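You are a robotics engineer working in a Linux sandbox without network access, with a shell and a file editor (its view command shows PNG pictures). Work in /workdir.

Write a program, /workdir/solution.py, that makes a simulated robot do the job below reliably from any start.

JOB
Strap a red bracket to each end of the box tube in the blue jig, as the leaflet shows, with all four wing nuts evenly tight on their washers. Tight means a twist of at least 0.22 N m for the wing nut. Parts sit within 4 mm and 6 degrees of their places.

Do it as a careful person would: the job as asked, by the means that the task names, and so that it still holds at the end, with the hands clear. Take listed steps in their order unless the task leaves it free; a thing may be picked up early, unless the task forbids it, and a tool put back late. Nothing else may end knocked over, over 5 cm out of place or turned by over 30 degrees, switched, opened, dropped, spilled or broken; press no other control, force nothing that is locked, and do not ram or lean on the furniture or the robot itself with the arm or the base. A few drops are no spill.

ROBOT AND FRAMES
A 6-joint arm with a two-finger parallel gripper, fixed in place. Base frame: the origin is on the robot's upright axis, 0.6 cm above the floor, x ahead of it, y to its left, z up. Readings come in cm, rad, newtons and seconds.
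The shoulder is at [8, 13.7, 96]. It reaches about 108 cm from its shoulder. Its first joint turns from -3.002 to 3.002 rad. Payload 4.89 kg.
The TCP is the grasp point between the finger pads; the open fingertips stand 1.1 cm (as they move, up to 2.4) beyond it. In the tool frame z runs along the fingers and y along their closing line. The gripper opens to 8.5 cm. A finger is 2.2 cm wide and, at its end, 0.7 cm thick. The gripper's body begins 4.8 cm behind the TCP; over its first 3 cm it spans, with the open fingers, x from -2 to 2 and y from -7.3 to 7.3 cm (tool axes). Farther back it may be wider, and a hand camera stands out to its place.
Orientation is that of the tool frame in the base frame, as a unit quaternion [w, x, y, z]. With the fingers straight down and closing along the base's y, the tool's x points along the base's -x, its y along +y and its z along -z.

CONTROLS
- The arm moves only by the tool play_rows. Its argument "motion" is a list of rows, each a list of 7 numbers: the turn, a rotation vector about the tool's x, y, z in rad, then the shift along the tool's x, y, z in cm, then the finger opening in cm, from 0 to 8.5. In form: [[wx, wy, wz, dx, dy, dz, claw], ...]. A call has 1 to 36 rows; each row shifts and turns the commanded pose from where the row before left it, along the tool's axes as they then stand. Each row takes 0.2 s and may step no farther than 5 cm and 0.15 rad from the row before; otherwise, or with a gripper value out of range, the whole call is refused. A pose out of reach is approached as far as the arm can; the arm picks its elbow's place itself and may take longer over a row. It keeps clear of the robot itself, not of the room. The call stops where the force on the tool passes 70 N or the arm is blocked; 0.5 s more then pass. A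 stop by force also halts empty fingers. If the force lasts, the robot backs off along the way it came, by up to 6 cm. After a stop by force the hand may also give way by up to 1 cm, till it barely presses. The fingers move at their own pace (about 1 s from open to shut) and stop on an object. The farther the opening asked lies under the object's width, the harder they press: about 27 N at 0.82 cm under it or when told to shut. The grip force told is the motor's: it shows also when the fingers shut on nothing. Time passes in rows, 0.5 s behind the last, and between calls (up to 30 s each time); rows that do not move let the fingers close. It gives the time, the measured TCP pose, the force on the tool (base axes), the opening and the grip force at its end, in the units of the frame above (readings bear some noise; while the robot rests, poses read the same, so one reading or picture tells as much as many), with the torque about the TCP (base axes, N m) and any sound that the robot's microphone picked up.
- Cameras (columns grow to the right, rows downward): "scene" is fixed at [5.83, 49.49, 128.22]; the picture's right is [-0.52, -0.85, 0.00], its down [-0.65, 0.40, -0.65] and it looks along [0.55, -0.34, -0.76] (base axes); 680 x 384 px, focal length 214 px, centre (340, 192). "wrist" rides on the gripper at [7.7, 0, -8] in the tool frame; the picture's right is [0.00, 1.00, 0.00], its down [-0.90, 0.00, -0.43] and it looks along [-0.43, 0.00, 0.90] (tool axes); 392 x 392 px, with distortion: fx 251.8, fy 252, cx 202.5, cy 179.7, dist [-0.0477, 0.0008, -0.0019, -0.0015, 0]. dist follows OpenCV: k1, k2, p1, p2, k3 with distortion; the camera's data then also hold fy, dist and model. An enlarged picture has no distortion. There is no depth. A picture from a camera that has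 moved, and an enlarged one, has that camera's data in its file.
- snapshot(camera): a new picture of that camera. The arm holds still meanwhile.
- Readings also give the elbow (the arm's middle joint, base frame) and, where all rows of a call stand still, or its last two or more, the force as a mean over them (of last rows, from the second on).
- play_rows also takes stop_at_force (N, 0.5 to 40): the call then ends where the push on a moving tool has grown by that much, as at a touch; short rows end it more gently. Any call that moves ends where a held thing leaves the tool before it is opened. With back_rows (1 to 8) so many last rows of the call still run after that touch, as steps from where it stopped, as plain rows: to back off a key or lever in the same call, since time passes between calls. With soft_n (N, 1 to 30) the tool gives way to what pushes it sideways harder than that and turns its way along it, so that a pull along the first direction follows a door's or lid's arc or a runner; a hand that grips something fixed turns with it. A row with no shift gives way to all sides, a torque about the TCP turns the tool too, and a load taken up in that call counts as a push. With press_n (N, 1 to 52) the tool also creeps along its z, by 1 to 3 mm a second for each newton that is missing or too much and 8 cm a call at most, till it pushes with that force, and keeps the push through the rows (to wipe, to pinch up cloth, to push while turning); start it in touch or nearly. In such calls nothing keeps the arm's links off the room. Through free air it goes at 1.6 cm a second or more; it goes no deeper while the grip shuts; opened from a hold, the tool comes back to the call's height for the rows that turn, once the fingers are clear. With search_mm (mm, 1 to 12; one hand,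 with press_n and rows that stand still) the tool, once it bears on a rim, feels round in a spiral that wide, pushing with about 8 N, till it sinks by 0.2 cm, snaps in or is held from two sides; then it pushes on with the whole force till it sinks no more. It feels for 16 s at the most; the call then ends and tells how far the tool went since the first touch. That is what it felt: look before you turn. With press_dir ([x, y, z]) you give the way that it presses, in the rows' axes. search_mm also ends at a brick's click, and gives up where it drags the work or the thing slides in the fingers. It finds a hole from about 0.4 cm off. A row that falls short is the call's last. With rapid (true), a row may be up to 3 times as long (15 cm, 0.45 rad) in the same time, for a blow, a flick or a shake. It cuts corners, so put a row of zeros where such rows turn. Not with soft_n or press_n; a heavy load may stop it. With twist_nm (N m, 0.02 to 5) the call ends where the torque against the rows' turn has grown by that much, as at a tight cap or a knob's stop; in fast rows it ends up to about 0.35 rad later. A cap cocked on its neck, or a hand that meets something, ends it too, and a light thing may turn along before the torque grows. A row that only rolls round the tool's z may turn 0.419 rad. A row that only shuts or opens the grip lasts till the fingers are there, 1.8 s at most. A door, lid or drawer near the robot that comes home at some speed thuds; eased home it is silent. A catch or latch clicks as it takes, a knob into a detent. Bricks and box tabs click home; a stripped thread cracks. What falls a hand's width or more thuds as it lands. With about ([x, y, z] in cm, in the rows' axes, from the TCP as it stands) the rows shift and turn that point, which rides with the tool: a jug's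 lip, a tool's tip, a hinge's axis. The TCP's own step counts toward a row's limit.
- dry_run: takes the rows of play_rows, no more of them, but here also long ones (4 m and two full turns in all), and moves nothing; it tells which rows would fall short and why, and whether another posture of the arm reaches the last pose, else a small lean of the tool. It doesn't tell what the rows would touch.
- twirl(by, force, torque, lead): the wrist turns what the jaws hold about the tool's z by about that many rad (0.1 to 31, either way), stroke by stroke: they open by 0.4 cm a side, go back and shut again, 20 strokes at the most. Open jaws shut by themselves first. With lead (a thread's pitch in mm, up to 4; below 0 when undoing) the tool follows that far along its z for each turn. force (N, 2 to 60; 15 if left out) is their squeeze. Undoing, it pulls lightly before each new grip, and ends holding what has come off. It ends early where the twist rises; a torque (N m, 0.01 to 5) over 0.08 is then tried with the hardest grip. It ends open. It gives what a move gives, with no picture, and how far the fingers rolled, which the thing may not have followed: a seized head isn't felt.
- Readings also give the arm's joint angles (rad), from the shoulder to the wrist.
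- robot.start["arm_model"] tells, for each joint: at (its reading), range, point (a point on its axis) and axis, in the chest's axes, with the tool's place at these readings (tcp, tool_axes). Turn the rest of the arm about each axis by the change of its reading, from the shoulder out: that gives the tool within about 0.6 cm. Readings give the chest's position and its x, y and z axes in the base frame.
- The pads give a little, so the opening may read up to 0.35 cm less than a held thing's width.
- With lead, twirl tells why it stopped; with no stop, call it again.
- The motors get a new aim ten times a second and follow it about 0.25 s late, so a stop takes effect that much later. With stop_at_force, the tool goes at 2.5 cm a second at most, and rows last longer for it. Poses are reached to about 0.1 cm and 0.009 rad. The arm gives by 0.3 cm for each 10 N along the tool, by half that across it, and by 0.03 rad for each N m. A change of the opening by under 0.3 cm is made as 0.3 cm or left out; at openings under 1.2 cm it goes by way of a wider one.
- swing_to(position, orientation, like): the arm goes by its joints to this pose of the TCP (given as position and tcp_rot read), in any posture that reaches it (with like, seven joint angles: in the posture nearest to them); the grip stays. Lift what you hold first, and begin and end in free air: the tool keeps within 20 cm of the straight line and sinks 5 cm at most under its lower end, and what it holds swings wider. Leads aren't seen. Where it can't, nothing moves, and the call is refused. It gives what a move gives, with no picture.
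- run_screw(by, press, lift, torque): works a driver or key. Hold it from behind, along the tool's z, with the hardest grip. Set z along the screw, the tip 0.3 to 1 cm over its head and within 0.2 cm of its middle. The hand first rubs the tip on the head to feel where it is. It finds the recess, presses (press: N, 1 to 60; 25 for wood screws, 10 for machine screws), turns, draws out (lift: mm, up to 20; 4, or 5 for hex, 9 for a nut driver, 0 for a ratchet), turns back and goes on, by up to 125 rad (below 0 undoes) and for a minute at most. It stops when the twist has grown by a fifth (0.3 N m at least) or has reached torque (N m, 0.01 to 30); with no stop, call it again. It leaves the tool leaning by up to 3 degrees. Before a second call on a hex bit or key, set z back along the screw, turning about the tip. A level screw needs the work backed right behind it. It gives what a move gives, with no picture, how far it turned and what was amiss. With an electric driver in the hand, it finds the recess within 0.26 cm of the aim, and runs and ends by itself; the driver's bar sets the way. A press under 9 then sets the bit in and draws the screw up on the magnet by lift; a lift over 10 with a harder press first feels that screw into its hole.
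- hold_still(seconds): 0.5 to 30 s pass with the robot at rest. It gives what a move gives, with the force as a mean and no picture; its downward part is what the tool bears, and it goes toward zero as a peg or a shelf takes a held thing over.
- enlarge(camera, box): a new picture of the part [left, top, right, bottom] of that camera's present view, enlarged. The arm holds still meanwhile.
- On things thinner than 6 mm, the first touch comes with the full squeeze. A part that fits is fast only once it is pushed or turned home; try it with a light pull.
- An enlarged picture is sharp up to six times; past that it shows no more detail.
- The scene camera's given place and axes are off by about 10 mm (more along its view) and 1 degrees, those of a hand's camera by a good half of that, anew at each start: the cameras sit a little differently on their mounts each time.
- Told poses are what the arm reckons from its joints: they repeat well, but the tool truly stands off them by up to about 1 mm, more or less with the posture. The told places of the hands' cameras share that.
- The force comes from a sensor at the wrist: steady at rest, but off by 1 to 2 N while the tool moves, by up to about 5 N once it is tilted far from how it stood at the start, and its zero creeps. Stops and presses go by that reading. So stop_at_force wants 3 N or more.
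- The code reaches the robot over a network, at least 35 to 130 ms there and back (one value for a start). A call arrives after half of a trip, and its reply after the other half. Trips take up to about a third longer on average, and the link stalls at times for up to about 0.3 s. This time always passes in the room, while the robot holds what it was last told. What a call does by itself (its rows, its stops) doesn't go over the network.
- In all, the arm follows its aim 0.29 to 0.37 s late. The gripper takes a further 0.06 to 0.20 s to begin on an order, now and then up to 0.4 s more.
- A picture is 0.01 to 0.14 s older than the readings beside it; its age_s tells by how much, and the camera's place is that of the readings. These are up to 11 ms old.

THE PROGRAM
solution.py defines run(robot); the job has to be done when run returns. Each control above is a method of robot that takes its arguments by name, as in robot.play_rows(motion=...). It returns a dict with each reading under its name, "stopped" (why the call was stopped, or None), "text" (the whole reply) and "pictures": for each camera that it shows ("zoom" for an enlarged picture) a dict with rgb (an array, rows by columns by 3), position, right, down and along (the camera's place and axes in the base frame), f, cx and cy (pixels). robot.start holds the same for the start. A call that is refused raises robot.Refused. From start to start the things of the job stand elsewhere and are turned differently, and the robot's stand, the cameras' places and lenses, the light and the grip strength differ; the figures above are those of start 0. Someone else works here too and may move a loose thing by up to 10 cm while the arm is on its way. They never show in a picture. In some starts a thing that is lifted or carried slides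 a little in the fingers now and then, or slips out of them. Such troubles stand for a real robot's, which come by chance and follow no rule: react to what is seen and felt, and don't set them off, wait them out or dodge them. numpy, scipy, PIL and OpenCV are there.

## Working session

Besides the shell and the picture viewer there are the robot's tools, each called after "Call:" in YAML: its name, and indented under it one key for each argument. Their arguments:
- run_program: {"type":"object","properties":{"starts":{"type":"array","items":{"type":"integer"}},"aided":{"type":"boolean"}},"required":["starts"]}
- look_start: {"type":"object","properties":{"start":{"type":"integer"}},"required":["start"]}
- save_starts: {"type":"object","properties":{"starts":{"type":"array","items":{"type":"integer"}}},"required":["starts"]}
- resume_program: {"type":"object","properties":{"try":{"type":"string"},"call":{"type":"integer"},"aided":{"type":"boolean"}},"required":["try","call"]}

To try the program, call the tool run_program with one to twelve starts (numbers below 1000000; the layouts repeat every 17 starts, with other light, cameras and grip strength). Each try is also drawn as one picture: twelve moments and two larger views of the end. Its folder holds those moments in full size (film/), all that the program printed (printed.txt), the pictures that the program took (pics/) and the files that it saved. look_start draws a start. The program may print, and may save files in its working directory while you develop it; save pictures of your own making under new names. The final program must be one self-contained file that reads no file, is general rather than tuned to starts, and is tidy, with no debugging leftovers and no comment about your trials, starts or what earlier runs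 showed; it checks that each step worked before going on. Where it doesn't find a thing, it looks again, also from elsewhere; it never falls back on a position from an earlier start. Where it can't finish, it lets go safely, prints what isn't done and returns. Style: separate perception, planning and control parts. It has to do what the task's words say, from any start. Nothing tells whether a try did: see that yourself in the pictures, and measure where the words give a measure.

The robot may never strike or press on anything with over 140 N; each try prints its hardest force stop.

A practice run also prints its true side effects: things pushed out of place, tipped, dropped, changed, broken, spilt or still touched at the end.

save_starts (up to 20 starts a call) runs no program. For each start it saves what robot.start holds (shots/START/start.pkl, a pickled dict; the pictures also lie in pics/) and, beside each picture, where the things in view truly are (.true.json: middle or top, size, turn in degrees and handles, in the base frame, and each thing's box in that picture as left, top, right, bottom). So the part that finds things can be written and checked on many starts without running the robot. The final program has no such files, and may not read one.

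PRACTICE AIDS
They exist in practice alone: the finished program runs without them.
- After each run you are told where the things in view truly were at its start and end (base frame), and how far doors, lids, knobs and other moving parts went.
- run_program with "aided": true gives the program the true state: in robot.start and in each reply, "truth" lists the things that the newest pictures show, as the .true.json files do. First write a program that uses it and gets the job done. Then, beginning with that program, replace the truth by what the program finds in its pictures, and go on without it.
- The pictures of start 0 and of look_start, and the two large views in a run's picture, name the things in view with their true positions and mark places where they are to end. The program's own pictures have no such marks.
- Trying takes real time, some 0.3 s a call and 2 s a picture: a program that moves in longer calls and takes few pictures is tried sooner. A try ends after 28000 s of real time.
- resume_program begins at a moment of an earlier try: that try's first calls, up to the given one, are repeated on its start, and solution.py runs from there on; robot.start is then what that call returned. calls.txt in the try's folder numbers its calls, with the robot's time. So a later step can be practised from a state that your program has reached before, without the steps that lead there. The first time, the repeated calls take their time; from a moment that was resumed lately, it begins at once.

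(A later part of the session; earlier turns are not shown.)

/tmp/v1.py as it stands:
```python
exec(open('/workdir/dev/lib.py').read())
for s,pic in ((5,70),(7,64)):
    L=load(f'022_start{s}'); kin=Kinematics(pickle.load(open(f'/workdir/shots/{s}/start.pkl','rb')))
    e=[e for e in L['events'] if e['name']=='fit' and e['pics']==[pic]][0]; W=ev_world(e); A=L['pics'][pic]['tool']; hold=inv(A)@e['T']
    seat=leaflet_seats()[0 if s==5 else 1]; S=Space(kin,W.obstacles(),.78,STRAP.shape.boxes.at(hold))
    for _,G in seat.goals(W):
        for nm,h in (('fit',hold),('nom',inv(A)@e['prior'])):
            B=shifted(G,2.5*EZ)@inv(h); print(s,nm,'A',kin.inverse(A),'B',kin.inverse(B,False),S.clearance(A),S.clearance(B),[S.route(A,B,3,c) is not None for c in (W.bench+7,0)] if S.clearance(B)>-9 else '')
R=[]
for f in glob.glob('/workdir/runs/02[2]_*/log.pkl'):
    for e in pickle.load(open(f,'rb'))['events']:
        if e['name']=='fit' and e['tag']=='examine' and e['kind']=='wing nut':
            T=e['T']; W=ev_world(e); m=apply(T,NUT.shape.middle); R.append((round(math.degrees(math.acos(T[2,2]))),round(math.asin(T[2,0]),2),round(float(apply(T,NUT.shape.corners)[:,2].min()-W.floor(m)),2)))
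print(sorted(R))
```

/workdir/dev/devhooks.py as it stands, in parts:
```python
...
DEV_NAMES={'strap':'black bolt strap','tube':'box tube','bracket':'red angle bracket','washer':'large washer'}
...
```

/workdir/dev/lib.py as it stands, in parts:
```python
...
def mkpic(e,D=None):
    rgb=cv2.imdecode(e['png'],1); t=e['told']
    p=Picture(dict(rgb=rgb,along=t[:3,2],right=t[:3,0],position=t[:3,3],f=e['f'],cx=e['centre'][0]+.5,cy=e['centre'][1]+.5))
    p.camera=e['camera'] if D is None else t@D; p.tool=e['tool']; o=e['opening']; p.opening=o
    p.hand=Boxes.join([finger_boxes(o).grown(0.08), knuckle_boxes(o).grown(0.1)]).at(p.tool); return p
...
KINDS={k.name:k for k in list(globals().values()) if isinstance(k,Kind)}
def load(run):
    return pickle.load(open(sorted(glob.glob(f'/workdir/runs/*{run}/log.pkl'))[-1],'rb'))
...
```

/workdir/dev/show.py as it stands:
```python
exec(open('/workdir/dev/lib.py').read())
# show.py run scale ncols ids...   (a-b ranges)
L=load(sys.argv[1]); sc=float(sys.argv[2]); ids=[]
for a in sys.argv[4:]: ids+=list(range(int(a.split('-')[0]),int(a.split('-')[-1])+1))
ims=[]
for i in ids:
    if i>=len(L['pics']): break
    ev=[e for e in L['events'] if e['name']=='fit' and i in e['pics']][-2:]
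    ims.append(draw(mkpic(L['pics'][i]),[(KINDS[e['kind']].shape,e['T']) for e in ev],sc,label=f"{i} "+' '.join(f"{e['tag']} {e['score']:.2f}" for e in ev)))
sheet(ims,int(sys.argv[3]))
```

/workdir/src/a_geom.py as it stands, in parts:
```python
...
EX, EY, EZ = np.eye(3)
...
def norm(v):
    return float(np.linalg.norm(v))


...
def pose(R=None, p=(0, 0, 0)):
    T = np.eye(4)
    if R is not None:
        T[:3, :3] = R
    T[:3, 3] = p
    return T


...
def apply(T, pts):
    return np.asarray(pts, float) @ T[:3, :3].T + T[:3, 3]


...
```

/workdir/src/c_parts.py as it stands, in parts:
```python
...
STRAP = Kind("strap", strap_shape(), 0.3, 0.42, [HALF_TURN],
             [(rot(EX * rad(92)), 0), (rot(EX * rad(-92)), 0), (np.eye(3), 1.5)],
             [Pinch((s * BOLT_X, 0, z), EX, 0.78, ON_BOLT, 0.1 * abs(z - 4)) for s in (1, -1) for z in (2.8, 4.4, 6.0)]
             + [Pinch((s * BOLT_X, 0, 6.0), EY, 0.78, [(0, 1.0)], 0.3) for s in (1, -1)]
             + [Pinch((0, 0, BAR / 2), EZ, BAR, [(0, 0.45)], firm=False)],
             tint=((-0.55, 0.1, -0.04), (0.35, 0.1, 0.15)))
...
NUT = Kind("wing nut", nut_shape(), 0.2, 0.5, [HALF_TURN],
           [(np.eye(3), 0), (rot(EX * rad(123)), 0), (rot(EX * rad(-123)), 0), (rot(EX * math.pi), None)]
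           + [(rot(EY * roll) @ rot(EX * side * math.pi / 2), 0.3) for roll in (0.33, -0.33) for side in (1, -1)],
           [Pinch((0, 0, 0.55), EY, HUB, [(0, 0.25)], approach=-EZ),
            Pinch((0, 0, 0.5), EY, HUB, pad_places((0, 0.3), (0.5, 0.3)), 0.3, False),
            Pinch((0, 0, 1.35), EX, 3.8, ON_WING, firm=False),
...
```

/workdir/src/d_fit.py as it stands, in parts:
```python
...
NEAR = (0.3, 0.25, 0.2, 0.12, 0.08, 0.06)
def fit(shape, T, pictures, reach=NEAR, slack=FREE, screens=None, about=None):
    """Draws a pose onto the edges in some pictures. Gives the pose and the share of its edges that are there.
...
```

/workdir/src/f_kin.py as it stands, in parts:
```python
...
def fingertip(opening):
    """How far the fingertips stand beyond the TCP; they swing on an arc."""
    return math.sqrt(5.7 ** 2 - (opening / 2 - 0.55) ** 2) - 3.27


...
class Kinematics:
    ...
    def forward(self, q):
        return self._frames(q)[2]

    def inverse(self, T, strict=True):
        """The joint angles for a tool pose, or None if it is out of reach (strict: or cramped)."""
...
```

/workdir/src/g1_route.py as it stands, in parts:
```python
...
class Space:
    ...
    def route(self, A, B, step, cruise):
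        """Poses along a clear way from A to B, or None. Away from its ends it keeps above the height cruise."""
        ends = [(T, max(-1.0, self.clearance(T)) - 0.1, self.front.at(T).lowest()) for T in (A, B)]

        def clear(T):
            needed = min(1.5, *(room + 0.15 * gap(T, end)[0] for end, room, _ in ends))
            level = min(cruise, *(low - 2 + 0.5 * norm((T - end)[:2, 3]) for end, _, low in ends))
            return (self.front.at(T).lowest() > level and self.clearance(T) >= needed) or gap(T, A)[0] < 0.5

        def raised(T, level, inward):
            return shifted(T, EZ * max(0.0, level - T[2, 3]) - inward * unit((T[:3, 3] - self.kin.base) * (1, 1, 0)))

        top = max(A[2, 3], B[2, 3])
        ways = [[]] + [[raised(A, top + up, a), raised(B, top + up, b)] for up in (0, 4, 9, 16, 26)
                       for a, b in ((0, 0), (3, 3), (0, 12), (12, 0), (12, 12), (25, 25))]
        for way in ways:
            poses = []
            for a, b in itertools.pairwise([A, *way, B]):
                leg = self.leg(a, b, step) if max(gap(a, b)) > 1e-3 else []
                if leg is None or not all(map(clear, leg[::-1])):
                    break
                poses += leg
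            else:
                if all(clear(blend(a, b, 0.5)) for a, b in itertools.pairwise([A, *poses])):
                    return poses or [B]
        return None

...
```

```bash
cd /workdir; python - <<'E'
def sub(p,a,b,n=1):
    s=open(p).read(); assert a in s,(p,a); open(p,'w').write(s.replace(a,b,n))
p='src/g1_route.py'
sub(p,'''        top = max(A[2, 3], B[2, 3])
        ways = [[]] + [[raised(A, top + up, a), raised(B, top + up, b)] for up in (0, 4, 9, 16, 26)
                       for a, b in ((0, 0), (3, 3), (0, 12), (12, 0), (12, 12), (25, 25))]
        for way in ways:
''','''        def hanging(T):
            q = self.kin.inverse(T, strict=False)
            return T if q is None else pose(self.kin.forward([*q[:3], q[1] + q[2], math.pi / 2, q[5]])[:3, :3], T[:3, 3])

        top = max(A[2, 3], B[2, 3])
        arches = [[raised(A, top + up, a), raised(B, top + up, b)] for up in (0, 4, 9, 16, 26)
                  for a, b in ((0, 0), (3, 3), (0, 12), (12, 0), (12, 12), (25, 25))]
        for way in [[], *arches, *([a, hanging(a), hanging(b), b] for a, b in arches)]:
''')
E
python /tmp/v1.py | head -8 | cut -c100-; cat > dev/t_hand.py <<'E'
exec(open('/workdir/dev/lib.py').read())
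cv2.setNumThreads(1)
def cases(runs):
    for f in sorted(sum((glob.glob(f'/workdir/runs/{r}_*/log.pkl') for r in runs),[])):
        L=pickle.load(open(f,'rb'))
        for e in L['events']:
            if e['name']=='fit' and e['tag'].startswith('in hand'):
                i=e['pics'][0]; K=KINDS[e['kind']]
                if i not in L['truth']: continue
                c=[np.array(t['centre']) for t in L['truth'][i] if t['name']==DEV_NAMES.get(K.name,K.name)]
                if not c: continue
                m=apply(e['T'],K.shape.middle); c=min(c,key=lambda c:norm(c-m)); p=mkpic(L['pics'][i])
                if norm(c-m)<2 and (K is not STRAP or p.opening>.5) and (K is not NUT or abs(p.opening-1.67)<.1): yield f[14:-8],i,K,p,e,c
if __name__=='__main__' and sys.argv[0].endswith('t_hand.py'):
  for f,i,K,p,e,c in cases(sys.argv[1:]):
    pinch=p.tool@pose(None,EZ*(fingertip(p.opening)-.4)); o=[]
    for sl,n in (((0.03,0.1,0.03,0.15,0.03,0.1),1),((0.03,0.2,0.03,0.4,0.03,0.4),2)):
        T=e['prior']
        for _ in range(n): T,s=fit(K.shape,T,[p],NEAR,sl,about=pinch)
        o.append(f"{s:.2f} {((c-apply(T,K.shape.middle))@pinch[:3,:3]).round(2)}")
    print(f,i,K.name,'prior',((c-apply(e['prior'],K.shape.middle))@pinch[:3,:3]).round(2),*o)
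E
python dev/t_hand.py 022 014
```

```text
20000000009144 [True, True]
81926717651841 [True, True]
.0 1.12000000000999 [True, True]
.0 1.15847238202117 [True, True]
20000000009486 [True, True]
675549285881019 [True, True]
000086268 [True, True]
663834164 [True, True]Traceback (most recent call last):
  File "/workdir/dev/t_hand.py", line 15, in <module>
    for f,i,K,p,e,c in cases(sys.argv[1:]):
                       ~~~~~^^^^^^^^^^^^^^
  File "/workdir/dev/t_hand.py", line 10, in cases
    c=[np.array(t['centre']) for t in L['truth'][i] if t['name']==DEV_NAMES.get(K.name,K.name)]
                                                                  ^^^^^^^^^
NameError: name 'DEV_NAMES' is not defined
```

```bash
cd /workdir; grep "^DEV_NAMES" dev/devhooks.py >> dev/lib.py; python dev/t_hand.py 022 014 | sed 's/start//; s/  */ /g'
```

```text
014_7 24 strap prior [0.02 0.02 0.01] 0.57 [ 0.02 0.01 -0.03] 0.59 [ 0.04 0.01 -0.05]
014_7 25 strap prior [ 0.02 -0.01 -0.02] 0.63 [-0.01 -0.03 0.04] 0.63 [-0.02 -0.03 0.05]
014_7 39 strap prior [0.06 0.02 0.05] 0.64 [0.02 0. 0.09] 0.64 [-0.01 -0. 0.13]
014_7 40 strap prior [-0.04 0.01 0.07] 0.69 [-0.03 0.01 0.07] 0.69 [-0.04 0.01 0.08]
014_7 48 tube prior [-0.01 0. 0. ] 0.85 [-0. -0. -0.01] 0.85 [-0. -0. -0.02]
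014_7 49 tube prior [-0.06 0.02 0.01] 0.80 [-0.06 0.02 -0.02] 0.80 [-0.06 0.02 -0.04]
014_7 60 bracket prior [0.08 0.01 0.09] 0.82 [0.07 0.02 0.07] 0.82 [0.07 0.02 0.07]
014_7 61 bracket prior [0.06 0.02 0. ] 0.80 [0.02 0.03 0.05] 0.82 [0.02 0.05 0.06]
014_7 72 bracket prior [ 0.03 -0. 0.03] 0.80 [ 0.03 -0.01 -0.01] 0.80 [ 0.03 -0.01 -0.01]
014_7 73 bracket prior [-0.01 -0.04 -0.06] 0.77 [-0.02 -0.05 -0.06] 0.77 [-0.02 -0.05 -0.06]
014_7 87 washer prior [-0.08 0.04 0.01] 0.80 [-0.06 0.03 -0.01] 0.83 [ 0.04 0.03 -0.14]
014_7 88 washer prior [-0.02 -0.05 0.02] 0.79 [-0.01 -0.06 0. ] 0.79 [ 0.1 -0.06 -0.16]
014_7 95 washer prior [-0.09 0.08 0.04] 0.77 [-0.01 0.07 0.03] 0.81 [ 0.11 0.06 -0.14]
014_7 96 washer prior [-0.12 0.01 0.11] 0.77 [-0.01 0.01 0.13] 0.80 [0.08 0. 0. ]
014_7 103 washer prior [-0.08 0.02 0.02] 0.82 [-0.05 0.02 0.01] 0.83 [ 0.01 0.02 -0.06]
014_7 104 washer prior [ 0.02 -0.04 0.02] 0.81 [ 0.02 -0.05 0. ] 0.84 [ 0.11 -0.05 -0.13]
022_5 58 strap prior [-0.1 0.03 -0.1 ] 0.65 [-0. 0.04 -0.07] 0.65 [ 0.03 0.03 -0.13]
022_5 59 strap prior [ 0.06 0.03 -0.07] 0.62 [ 0.06 0.01 -0.08] 0.62 [ 0.09 -0. -0.14]
022_5 70 strap prior [ 0.01 -0.1 -0.02] 0.55 [ 0.11 -0.09 -0. ] 0.56 [ 0.16 -0.08 0.04]
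022_5 81 strap prior [ 0.08 -0.08 -0.05] 0.59 [ 0.19 -0.07 -0.04] 0.58 [ 0.19 -0.07 0.01]
022_5 92 strap prior [ 0.1 -0.06 0. ] 0.61 [ 0.18 -0.05 0.02] 0.61 [ 0.19 -0.04 0.04]
022_5 103 strap prior [ 0.06 -0.01 -0.08] 0.60 [ 0.17 -0.01 -0.05] 0.61 [ 0.18 -0.01 -0.02]
022_5 114 strap prior [ 0.03 -0.1 -0.01] 0.62 [ 0.12 -0.09 0.02] 0.61 [ 0.11 -0.09 0.07]
022_5 125 strap prior [ 0.06 -0.02 0. ] 0.60 [0.1 0. 0.04] 0.60 [0.12 0.01 0.06]
022_5 136 strap prior [-0.08 -0.01 0.07] 0.63 [-0.06 0.03 0.02] 0.63 [-0.06 0.03 0.02]
022_5 137 strap prior [0.02 0.06 0.2 ] 0.58 [-0. 0.07 0.07] 0.42 [-0.15 0.05 0.4 ]
022_5 138 strap prior [-0.03 0.09 0.1 ] 0.58 [-0.02 0.09 0.09] 0.57 [0.02 0.08 0.03]
022_5 143 strap prior [-0.04 -0.05 -0.08] 0.66 [ 0.02 -0.04 -0.09] 0.67 [ 0.03 -0.04 -0.12]
022_5 144 strap prior [-0.06 -0.05 0.3 ] 0.47 [-0.12 -0.06 0.23] 0.47 [-0.09 -0.07 0.12]
022_5 149 strap prior [-0.1 0. -0.14] 0.52 [ 0.05 -0. -0.14] 0.52 [ 0.08 -0.01 -0.17]
022_5 150 strap prior [ 0.11 -0. -0.06] 0.51 [-0.02 -0.01 -0.02] 0.51 [-0.03 -0.01 -0.02]
022_5 151 strap prior [ 0.08 -0.02 -0.18] 0.54 [ 0.06 -0.02 -0.12] 0.50 [-0.46 -0. 0.25]
022_5 152 strap prior [ 0.12 -0. -0.23] 0.52 [ 0.11 -0. -0.22] 0.51 [-0.28 0.01 0.02]
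022_5 153 strap prior [ 0.11 -0.07 -0.18] 0.54 [ 0.13 -0.07 -0.2 ] 0.51 [ 0.06 -0.07 -0.13]
022_5 154 strap prior [ 0.1 0.03 -0.16] 0.52 [ 0.11 0.03 -0.17] 0.50 [ 0.02 0.03 -0.1 ]
022_5 155 strap prior [ 0.13 0.01 -0.26] 0.53 [ 0.1 0.01 -0.24] 0.52 [ 0.06 0.01 -0.18]
022_5 156 strap prior [ 0.13 0.03 -0.17] 0.56 [ 0.14 0.03 -0.19] 0.50 [-0.25 0.04 0.06]
022_5 167 tube prior [-0.1 -0.05 -0.11] 0.85 [-0.1 -0.05 -0.12] 0.85 [-0.1 -0.05 -0.14]
022_5 168 tube prior [-0.06 0.04 -0.13] 0.80 [-0.06 0.04 -0.14] 0.73 [-0.06 0.04 -0.24]
022_5 179 bracket prior [-0.06 -0.03 -0.09] 0.75 [-0. -0.01 -0.12] 0.75 [-0.01 0. -0.1 ]
022_5 180 bracket prior [-0.05 -0.02 -0.11] 0.74 [-0.05 -0. -0.08] 0.73 [-0.05 0. -0.06]
022_5 181 bracket prior [-0.02 -0.03 -0.03] 0.75 [-0.03 -0.03 -0.03] 0.74 [-0.03 -0.03 -0.02]
022_5 195 bracket prior [-0.07 -0.02 -0.02] 0.85 [-0.09 0. -0.04] 0.86 [-0.09 0.01 -0.04]
022_5 196 bracket prior [-0.09 -0.05 0.12] 0.84 [-0.01 -0.03 -0.04] 0.84 [-0.01 -0.01 -0.04]
022_5 216 washer prior [-0.06 -0.07 -0.07] 0.75 [-0. -0.06 -0.07] 0.78 [ 0.11 -0.06 -0.23]
022_5 217 washer prior [ 0.01 -0.03 -0.01] 0.85 [ 0.03 -0.03 -0.03] 0.87 [ 0.14 -0.03 -0.19]
022_5 225 washer prior [ 0.01 -0.06 -0.05] 0.78 [ 0.07 -0.04 -0.05] 0.79 [ 0.13 -0.04 -0.14]
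022_5 226 washer prior [ 0.06 -0.01 -0.08] 0.81 [ 0.07 -0.01 -0.09] 0.82 [ 0.1 -0.01 -0.14]
022_5 237 washer prior [0.06 0.01 0.01] 0.79 [0.07 0.03 0. ] 0.83 [ 0.11 0.03 -0.07]
022_5 238 washer prior [ 0.19 0.06 -0.27] 0.87 [ 0.18 0.07 -0.25] 0.86 [ 0.14 0.07 -0.19]
022_5 249 washer prior [-0.03 0.04 -0.07] 0.80 [ 0.06 0.05 -0.05] 0.81 [ 0.08 0.06 -0.08]
022_5 250 washer prior [ 0. 0.04 -0.1 ] 0.83 [-0. 0.05 -0.11] 0.85 [ 0.1 0.04 -0.25]
022_5 261 wing nut prior [-0.12 -0.06 -0.01] 0.75 [-0.03 -0.04 0. ] 0.76 [-0.01 -0.04 -0.03]
022_5 262 wing nut prior [ 0.07 0.01 -0.07] 0.79 [ 0.09 0.02 -0.09] 0.80 [ 0.11 0.02 -0.13]
022_7 47 strap prior [0.03 0.03 0.09] 0.62 [-0.02 -0. 0.08] 0.62 [-0.02 -0.01 0.09]
022_7 48 strap prior [-0.08 -0.01 0.04] 0.67 [-0.08 -0.01 0.02] 0.67 [-0.07 -0.01 0.01]
022_7 64 strap prior [ 0. -0.01 0.04] 0.64 [-0.02 -0.03 0.05] 0.63 [-0.05 -0.03 0.09]
022_7 68 strap prior [ 0.04 0.02 -0.01] 0.54 [ 0.11 0.03 -0.06] 0.55 [ 0.12 0.03 -0.08]
022_7 69 strap prior [0.07 0. 0.01] 0.48 [ 0.09 -0.01 -0.01] 0.48 [ 0.09 -0.01 -0.01]
022_7 77 tube prior [-0.06 0.05 0.07] 0.81 [-0.06 0.05 0.03] 0.83 [-0.06 0.05 -0. ]
022_7 78 tube prior [-0.03 -0.04 -0.03] 0.77 [-0.03 -0.04 -0.04] 0.78 [-0.03 -0.04 -0.06]
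022_7 89 bracket prior [ 0.02 0.01 -0. ] 0.78 [ 0. -0.01 -0.04] 0.79 [ 0.01 -0.01 -0.04]
022_7 90 bracket prior [ 0.03 -0.02 -0.01] 0.76 [ 0.03 -0.03 -0. ] 0.76 [ 0.03 -0.03 -0. ]
022_7 91 bracket prior [ 0.03 -0.01 -0.03] 0.76 [ 0.02 -0.01 -0.04] 0.76 [ 0.02 -0.01 -0.04]
022_7 105 bracket prior [ 0.02 -0.05 0.03] 0.82 [ 0. -0.06 -0.03] 0.82 [ 0.02 -0.07 -0.03]
022_7 106 bracket prior [ 0.02 0. -0.02] 0.81 [ 0. 0.02 -0.01] 0.81 [ 0. 0.02 -0.01]
022_7 107 bracket prior [-0.07 0.02 0.02] 0.79 [-0.07 0.03 0.03] 0.79 [-0.08 0.03 0.03]
022_7 139 washer prior [-0.05 -0.02 0.09] 0.79 [-0.02 -0.03 0.09] 0.81 [ 0.06 -0.04 -0.01]
022_7 140 washer prior [-0.04 0.05 -0.02] 0.79 [-0.03 0.04 -0.03] 0.79 [ 0. 0.04 -0.08]
022_8 56 strap prior [-0.07 -0.02 -0.01] 0.67 [-0.01 -0.03 0.04] 0.67 [-0.02 -0.03 0.05]
022_8 57 strap prior [0.03 0.01 0.1 ] 0.61 [ 0. -0. 0.09] 0.61 [ 0.01 -0.01 0.08]
```

```bash
cd /workdir; awk -F'[][|]' '($2>=142 && $2<=157)||($2>=214 && $2<=217)||($2>=236&&$2<=241)' runs/022_start5/log.txt | grep -v "state \|recog" | cut -c1-180;  awk -F'[][|]' '($2>=138 && $2<=147)' runs/022_start7/log.txt | grep -v "state \|recog" | cut -c1-180; python dev/show.py 022_start5 1.2 4 143 144 149 152 237 238 261 262
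```

```text
[142|455] last look strap 0.45 at [ 8.31 12.29 -0.32] tilt 92.2 moved [0.04 0.   0.  ] [ 0.  0. -0.] | truth-fit [-0.09  0.04  0.02] tilt 92
[142|459] touch floor True 0.012 height 0.059
[142|461] gripped 0.780 of 0.780 62.500 F [-0.6 -0.7  1.3] off [0.053 0.144 0.041]
[143|464] in hand (first 0.66) strap 0.66 at [ 8.18 12.34  3.72] tilt 91.4 moved [-0.06 -0.01  0.01] [-0.2 -1.1 -0. ] | truth-fit [ 0.02 -0.04 -0.09] tilt 92
[144|466] in hand (first 0.47) strap 0.62 at [-37.17 -12.31   1.62] tilt 93.6 moved [-0.07 -0.    0.34] [ 2.4  1.4 -0.5] | truth-fit [-0.02 -0.04 -0.19] tilt 93
[147|479] examine strap 0.49 at [-36.9  -12.49  -0.31] tilt 92.7 moved [ 0.06 -0.07  0.31] [-0.6 -0.7 -0.4] | truth-fit [-0.07 -0.01  0.01] tilt 92
[147|479] plan strap 3 checked; [(53, 40, 0.78, 2.3)]
[148|481] last look strap 0.47 at [-36.96 -12.5   -0.31] tilt 92.7 moved [-0.06 -0.01  0.  ] [-0.   0.   0.2] | truth-fit [-0.01 -0.01  0.01] tilt 92
[148|485] touch floor True 0.014 height 0.103
[148|487] gripped 0.780 of 0.780 62.400 F [-3.  -1.7 -1. ] off [-0.018  0.012 -0.035]
[149|490] in hand (first 0.52) strap 0.52 at [-36.85 -12.51   3.58] tilt 94.7 moved [-0.15  0.   -0.03] [-0.2  1.9 -0.2] | truth-fit [ 0.05 -0.   -0.14] tilt 92
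[150|492] in hand (first 0.51) strap 0.55 at [9.47 0.04 5.99] tilt 2.8 moved [-0.08  0.01  0.32] [-1.1 -2.8 -0.8] | truth-fit [ 0.1  -0.02 -0.24] tilt 2
[150|495] height 0.712 lateral [ 0.04  -0.062] F [-2.2 -1.8 -0.6] [ 0.14 -0.26  0.23] 0.780
[151|497] in hand (first 0.54) strap 0.54 at [9.14 0.   4.95] tilt 0.7 moved [ 0.    0.   -0.01] [-0.7  0.  -0.2] | truth-fit [ 0.06 -0.02 -0.12] tilt 1
[151|500] height 0.719 lateral [-0.077 -0.01 ] F [-1.4 -1.8 -0.6] [ 0.13 -0.25  0.22] 0.780
[152|502] in hand (first 0.52) strap 0.52 at [9.32 0.03 4.9 ] tilt 0.3 moved [ 0.01  0.   -0.  ] [ 0.1 -0.2 -0. ] | truth-fit [ 0.11 -0.   -0.22] tilt 1
[152|506] height 0.812 lateral [0.068 0.017] F [ 0.  -3.2  0.8] [ 0.2  -0.27  0.27] 0.780
[153|508] in hand (first 0.54) strap 0.54 at [ 9.16 -0.02  4.92] tilt 0.9 moved [-0.02 -0.    0.  ] [ 0.1  0.5 -0. ] | truth-fit [ 0.13 -0.07 -0.2 ] tilt 1
[153|513] height 0.703 lateral [ 0.027 -0.053] F [-0.4 -2.7  0.9] [ 0.15 -0.28  0.28] 0.780
[154|515] in hand (first 0.52) strap 0.52 at [9.3  0.14 4.84] tilt 0.8 moved [-0.01 -0.    0.  ] [-0.   0.1 -0. ] | truth-fit [ 0.11  0.03 -0.17] tilt 1
[154|519] height 0.731 lateral [0.038 0.009] F [-1.2 -1.4 -0.5] [ 0.13 -0.29  0.25] 0.780
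[155|521] in hand (first 0.53) strap 0.53 at [ 9.3  -0.12  4.79] tilt 0.6 moved [ 0.02 -0.    0.  ] [-0.1 -0.8 -0. ] | truth-fit [ 0.1   0.01 -0.24] tilt 1
[155|524] height 0.938 lateral [ 0.012 -0.034] F [-0.1 -2.4  0.9] [ 0.13 -0.28  0.23] 0.780
[156|526] in hand (first 0.56) strap 0.56 at [9.13 0.1  5.04] tilt 0.9 moved [-0.02 -0.   -0.  ] [ 0.1  0.6 -0.1] | truth-fit [ 0.14  0.03 -0.19] tilt 1
[156|533] height -0.127 lateral [ 0.025 -0.005] F [ 1.5 -1.8  0.2] [ 0.25 -0.35  0.24] 0.780
[215|706] examine washer 0.80 at [19.9  11.33  1.47] tilt 1.3 moved [ 0.01 -0.02 -0.04] [-0.3 -0.2 -5. ] | truth-fit [-0.03  0.04  0.04] tilt 0
[215|706] plan washer 13 checked; [(1, 0, 2.4, 0.8)]
[215|710] gripped 2.290 of 2.400 36.500 F [-1.5 -0.1  0.8] off [ 0.038 -0.005 -0.026]
[216|713] in hand (first 0.75) washer 0.75 at [19.5   6.29  5.43] tilt 0.9 moved [-0.05 -0.01  0.  ] [ 0. -0.  0.] | truth-fit [-0.   -0.06 -0.07] tilt 0
[217|715] in hand (first 0.85) washer 0.85 at [-9.26  4.12  9.08] tilt 0.0 moved [-0.01 -0.01  0.02] [-0. -0.  0.] | truth-fit [ 0.03 -0.03 -0.03] tilt 1
[217|718] height -0.207 lateral [ 0.049 -0.031] F [-1.2  0.5  1.1] [-0.03 -0.2   0.02] 2.230
[236|769] last look washer 0.82 at [25.5   5.86  1.47] tilt 0.8 moved [ 0.   -0.03 -0.  ] [0.  0.  6.5] | truth-fit [-0.08  0.03  0.03] tilt 0
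[236|772] gripped 2.390 of 2.400 37.700 F [-1.2  0.8  0.7] off [ 0.013 -0.025 -0.002]
[237|775] in hand (first 0.79) washer 0.83 at [25.63  5.87  5.26] tilt 2.0 moved [-0.15 -0.01  0.25] [ 0.5 -2.7 -0.1] | truth-fit [ 0.22  0.02 -0.24] tilt 0
[238|777] in hand (first 0.87) washer 0.87 at [9.45 4.03 9.15] tilt 0.5 moved [ 0.01 -0.   -0.02] [ 0.  -0.6  0. ] | truth-fit [ 0.18  0.07 -0.25] tilt 2
[238|780] height -0.393 lateral [-0.031  0.1  ] F [-1.4  0.4  3. ] [-0.04 -0.27  0.04] 2.390
[241|789] examine strap 0.60 at [ 9.29 -0.07  3.71] tilt 0.1 moved [ 0.01 -0.    0.01] [-0.1 -0.2  0.1] | truth-fit [ 0.01  0.01 -0.  ] tilt 0
[138|421] examine washer 0.82 at [20.85  5.59  1.49] tilt 1.9 moved [-0.02  0.15  0.  ] [ 0.5  0.3 -3.2] | truth-fit [ 0.01 -0.02  0.03] tilt 0
[138|421] plan washer 13 checked; [(2, 0, 2.4, 2.5)]
[138|421] rough hop washer 2.400 [ 0.  0. -1.]
[138|425] gripped 2.360 of 2.400 40.300 F [-0.4  0.5  2.5] off [ 0.033  0.02  -0.023]
[139|428] in hand (first 0.79) washer 0.79 at [20.86  5.61  5.51] tilt 2.2 moved [-0.03  0.01  0.  ] [ 0.1  0.2 -0. ] | truth-fit [-0.02 -0.03  0.09] tilt 0
[140|430] in hand (first 0.79) washer 0.79 at [  0.44 -14.86   1.78] tilt 2.1 moved [-0.01  0.01  0.01] [-0.2  0.  -0. ] | truth-fit [-0.03  0.04 -0.03] tilt 0
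[143|444] examine washer 0.73 at [  0.51 -14.85  -0.74] tilt 0.6 moved [-0.01  0.05 -0.65] [-0.9 -0.8  3.2] | truth-fit [0.06 0.03 0.06] tilt 0
[143|444] rough hop washer 2.395 [ 0.  0. -1.]
[144|446] last look washer 0.73 at [  0.52 -14.82  -0.74] tilt 0.6 moved [0.01 0.03 0.  ] [-0.  -0.  -0.8] | truth-fit [ 0.05 -0.    0.06] tilt 0
[144|450] touch floor True 0.049 height 0.232
[144|452] gripped 1.670 of 2.395 0.400 F [-0.8  0.1  4. ] off [ 0.009  0.002 -0.128]
[144|453] SETBACK the fingers did not get the washer
[147|462] examine washer 0.73 at [  0.51 -14.76  -0.73] tilt 0.3 moved [-0.    0.09  0.01] [-0.7 -0.   2.1] | truth-fit [ 0.06 -0.05  0.05] tilt 0
[147|462] rough hop washer 2.395 [ 0.  0. -1.]
[147|467] touch floor True 0.039 height 0.243
[147|469] gripped 1.670 of 2.395 0.300 F [-1.3 -0.1  3.4] off [ 0.022  0.059 -0.117]
[147|470] SETBACK the fingers did not get the washer
```

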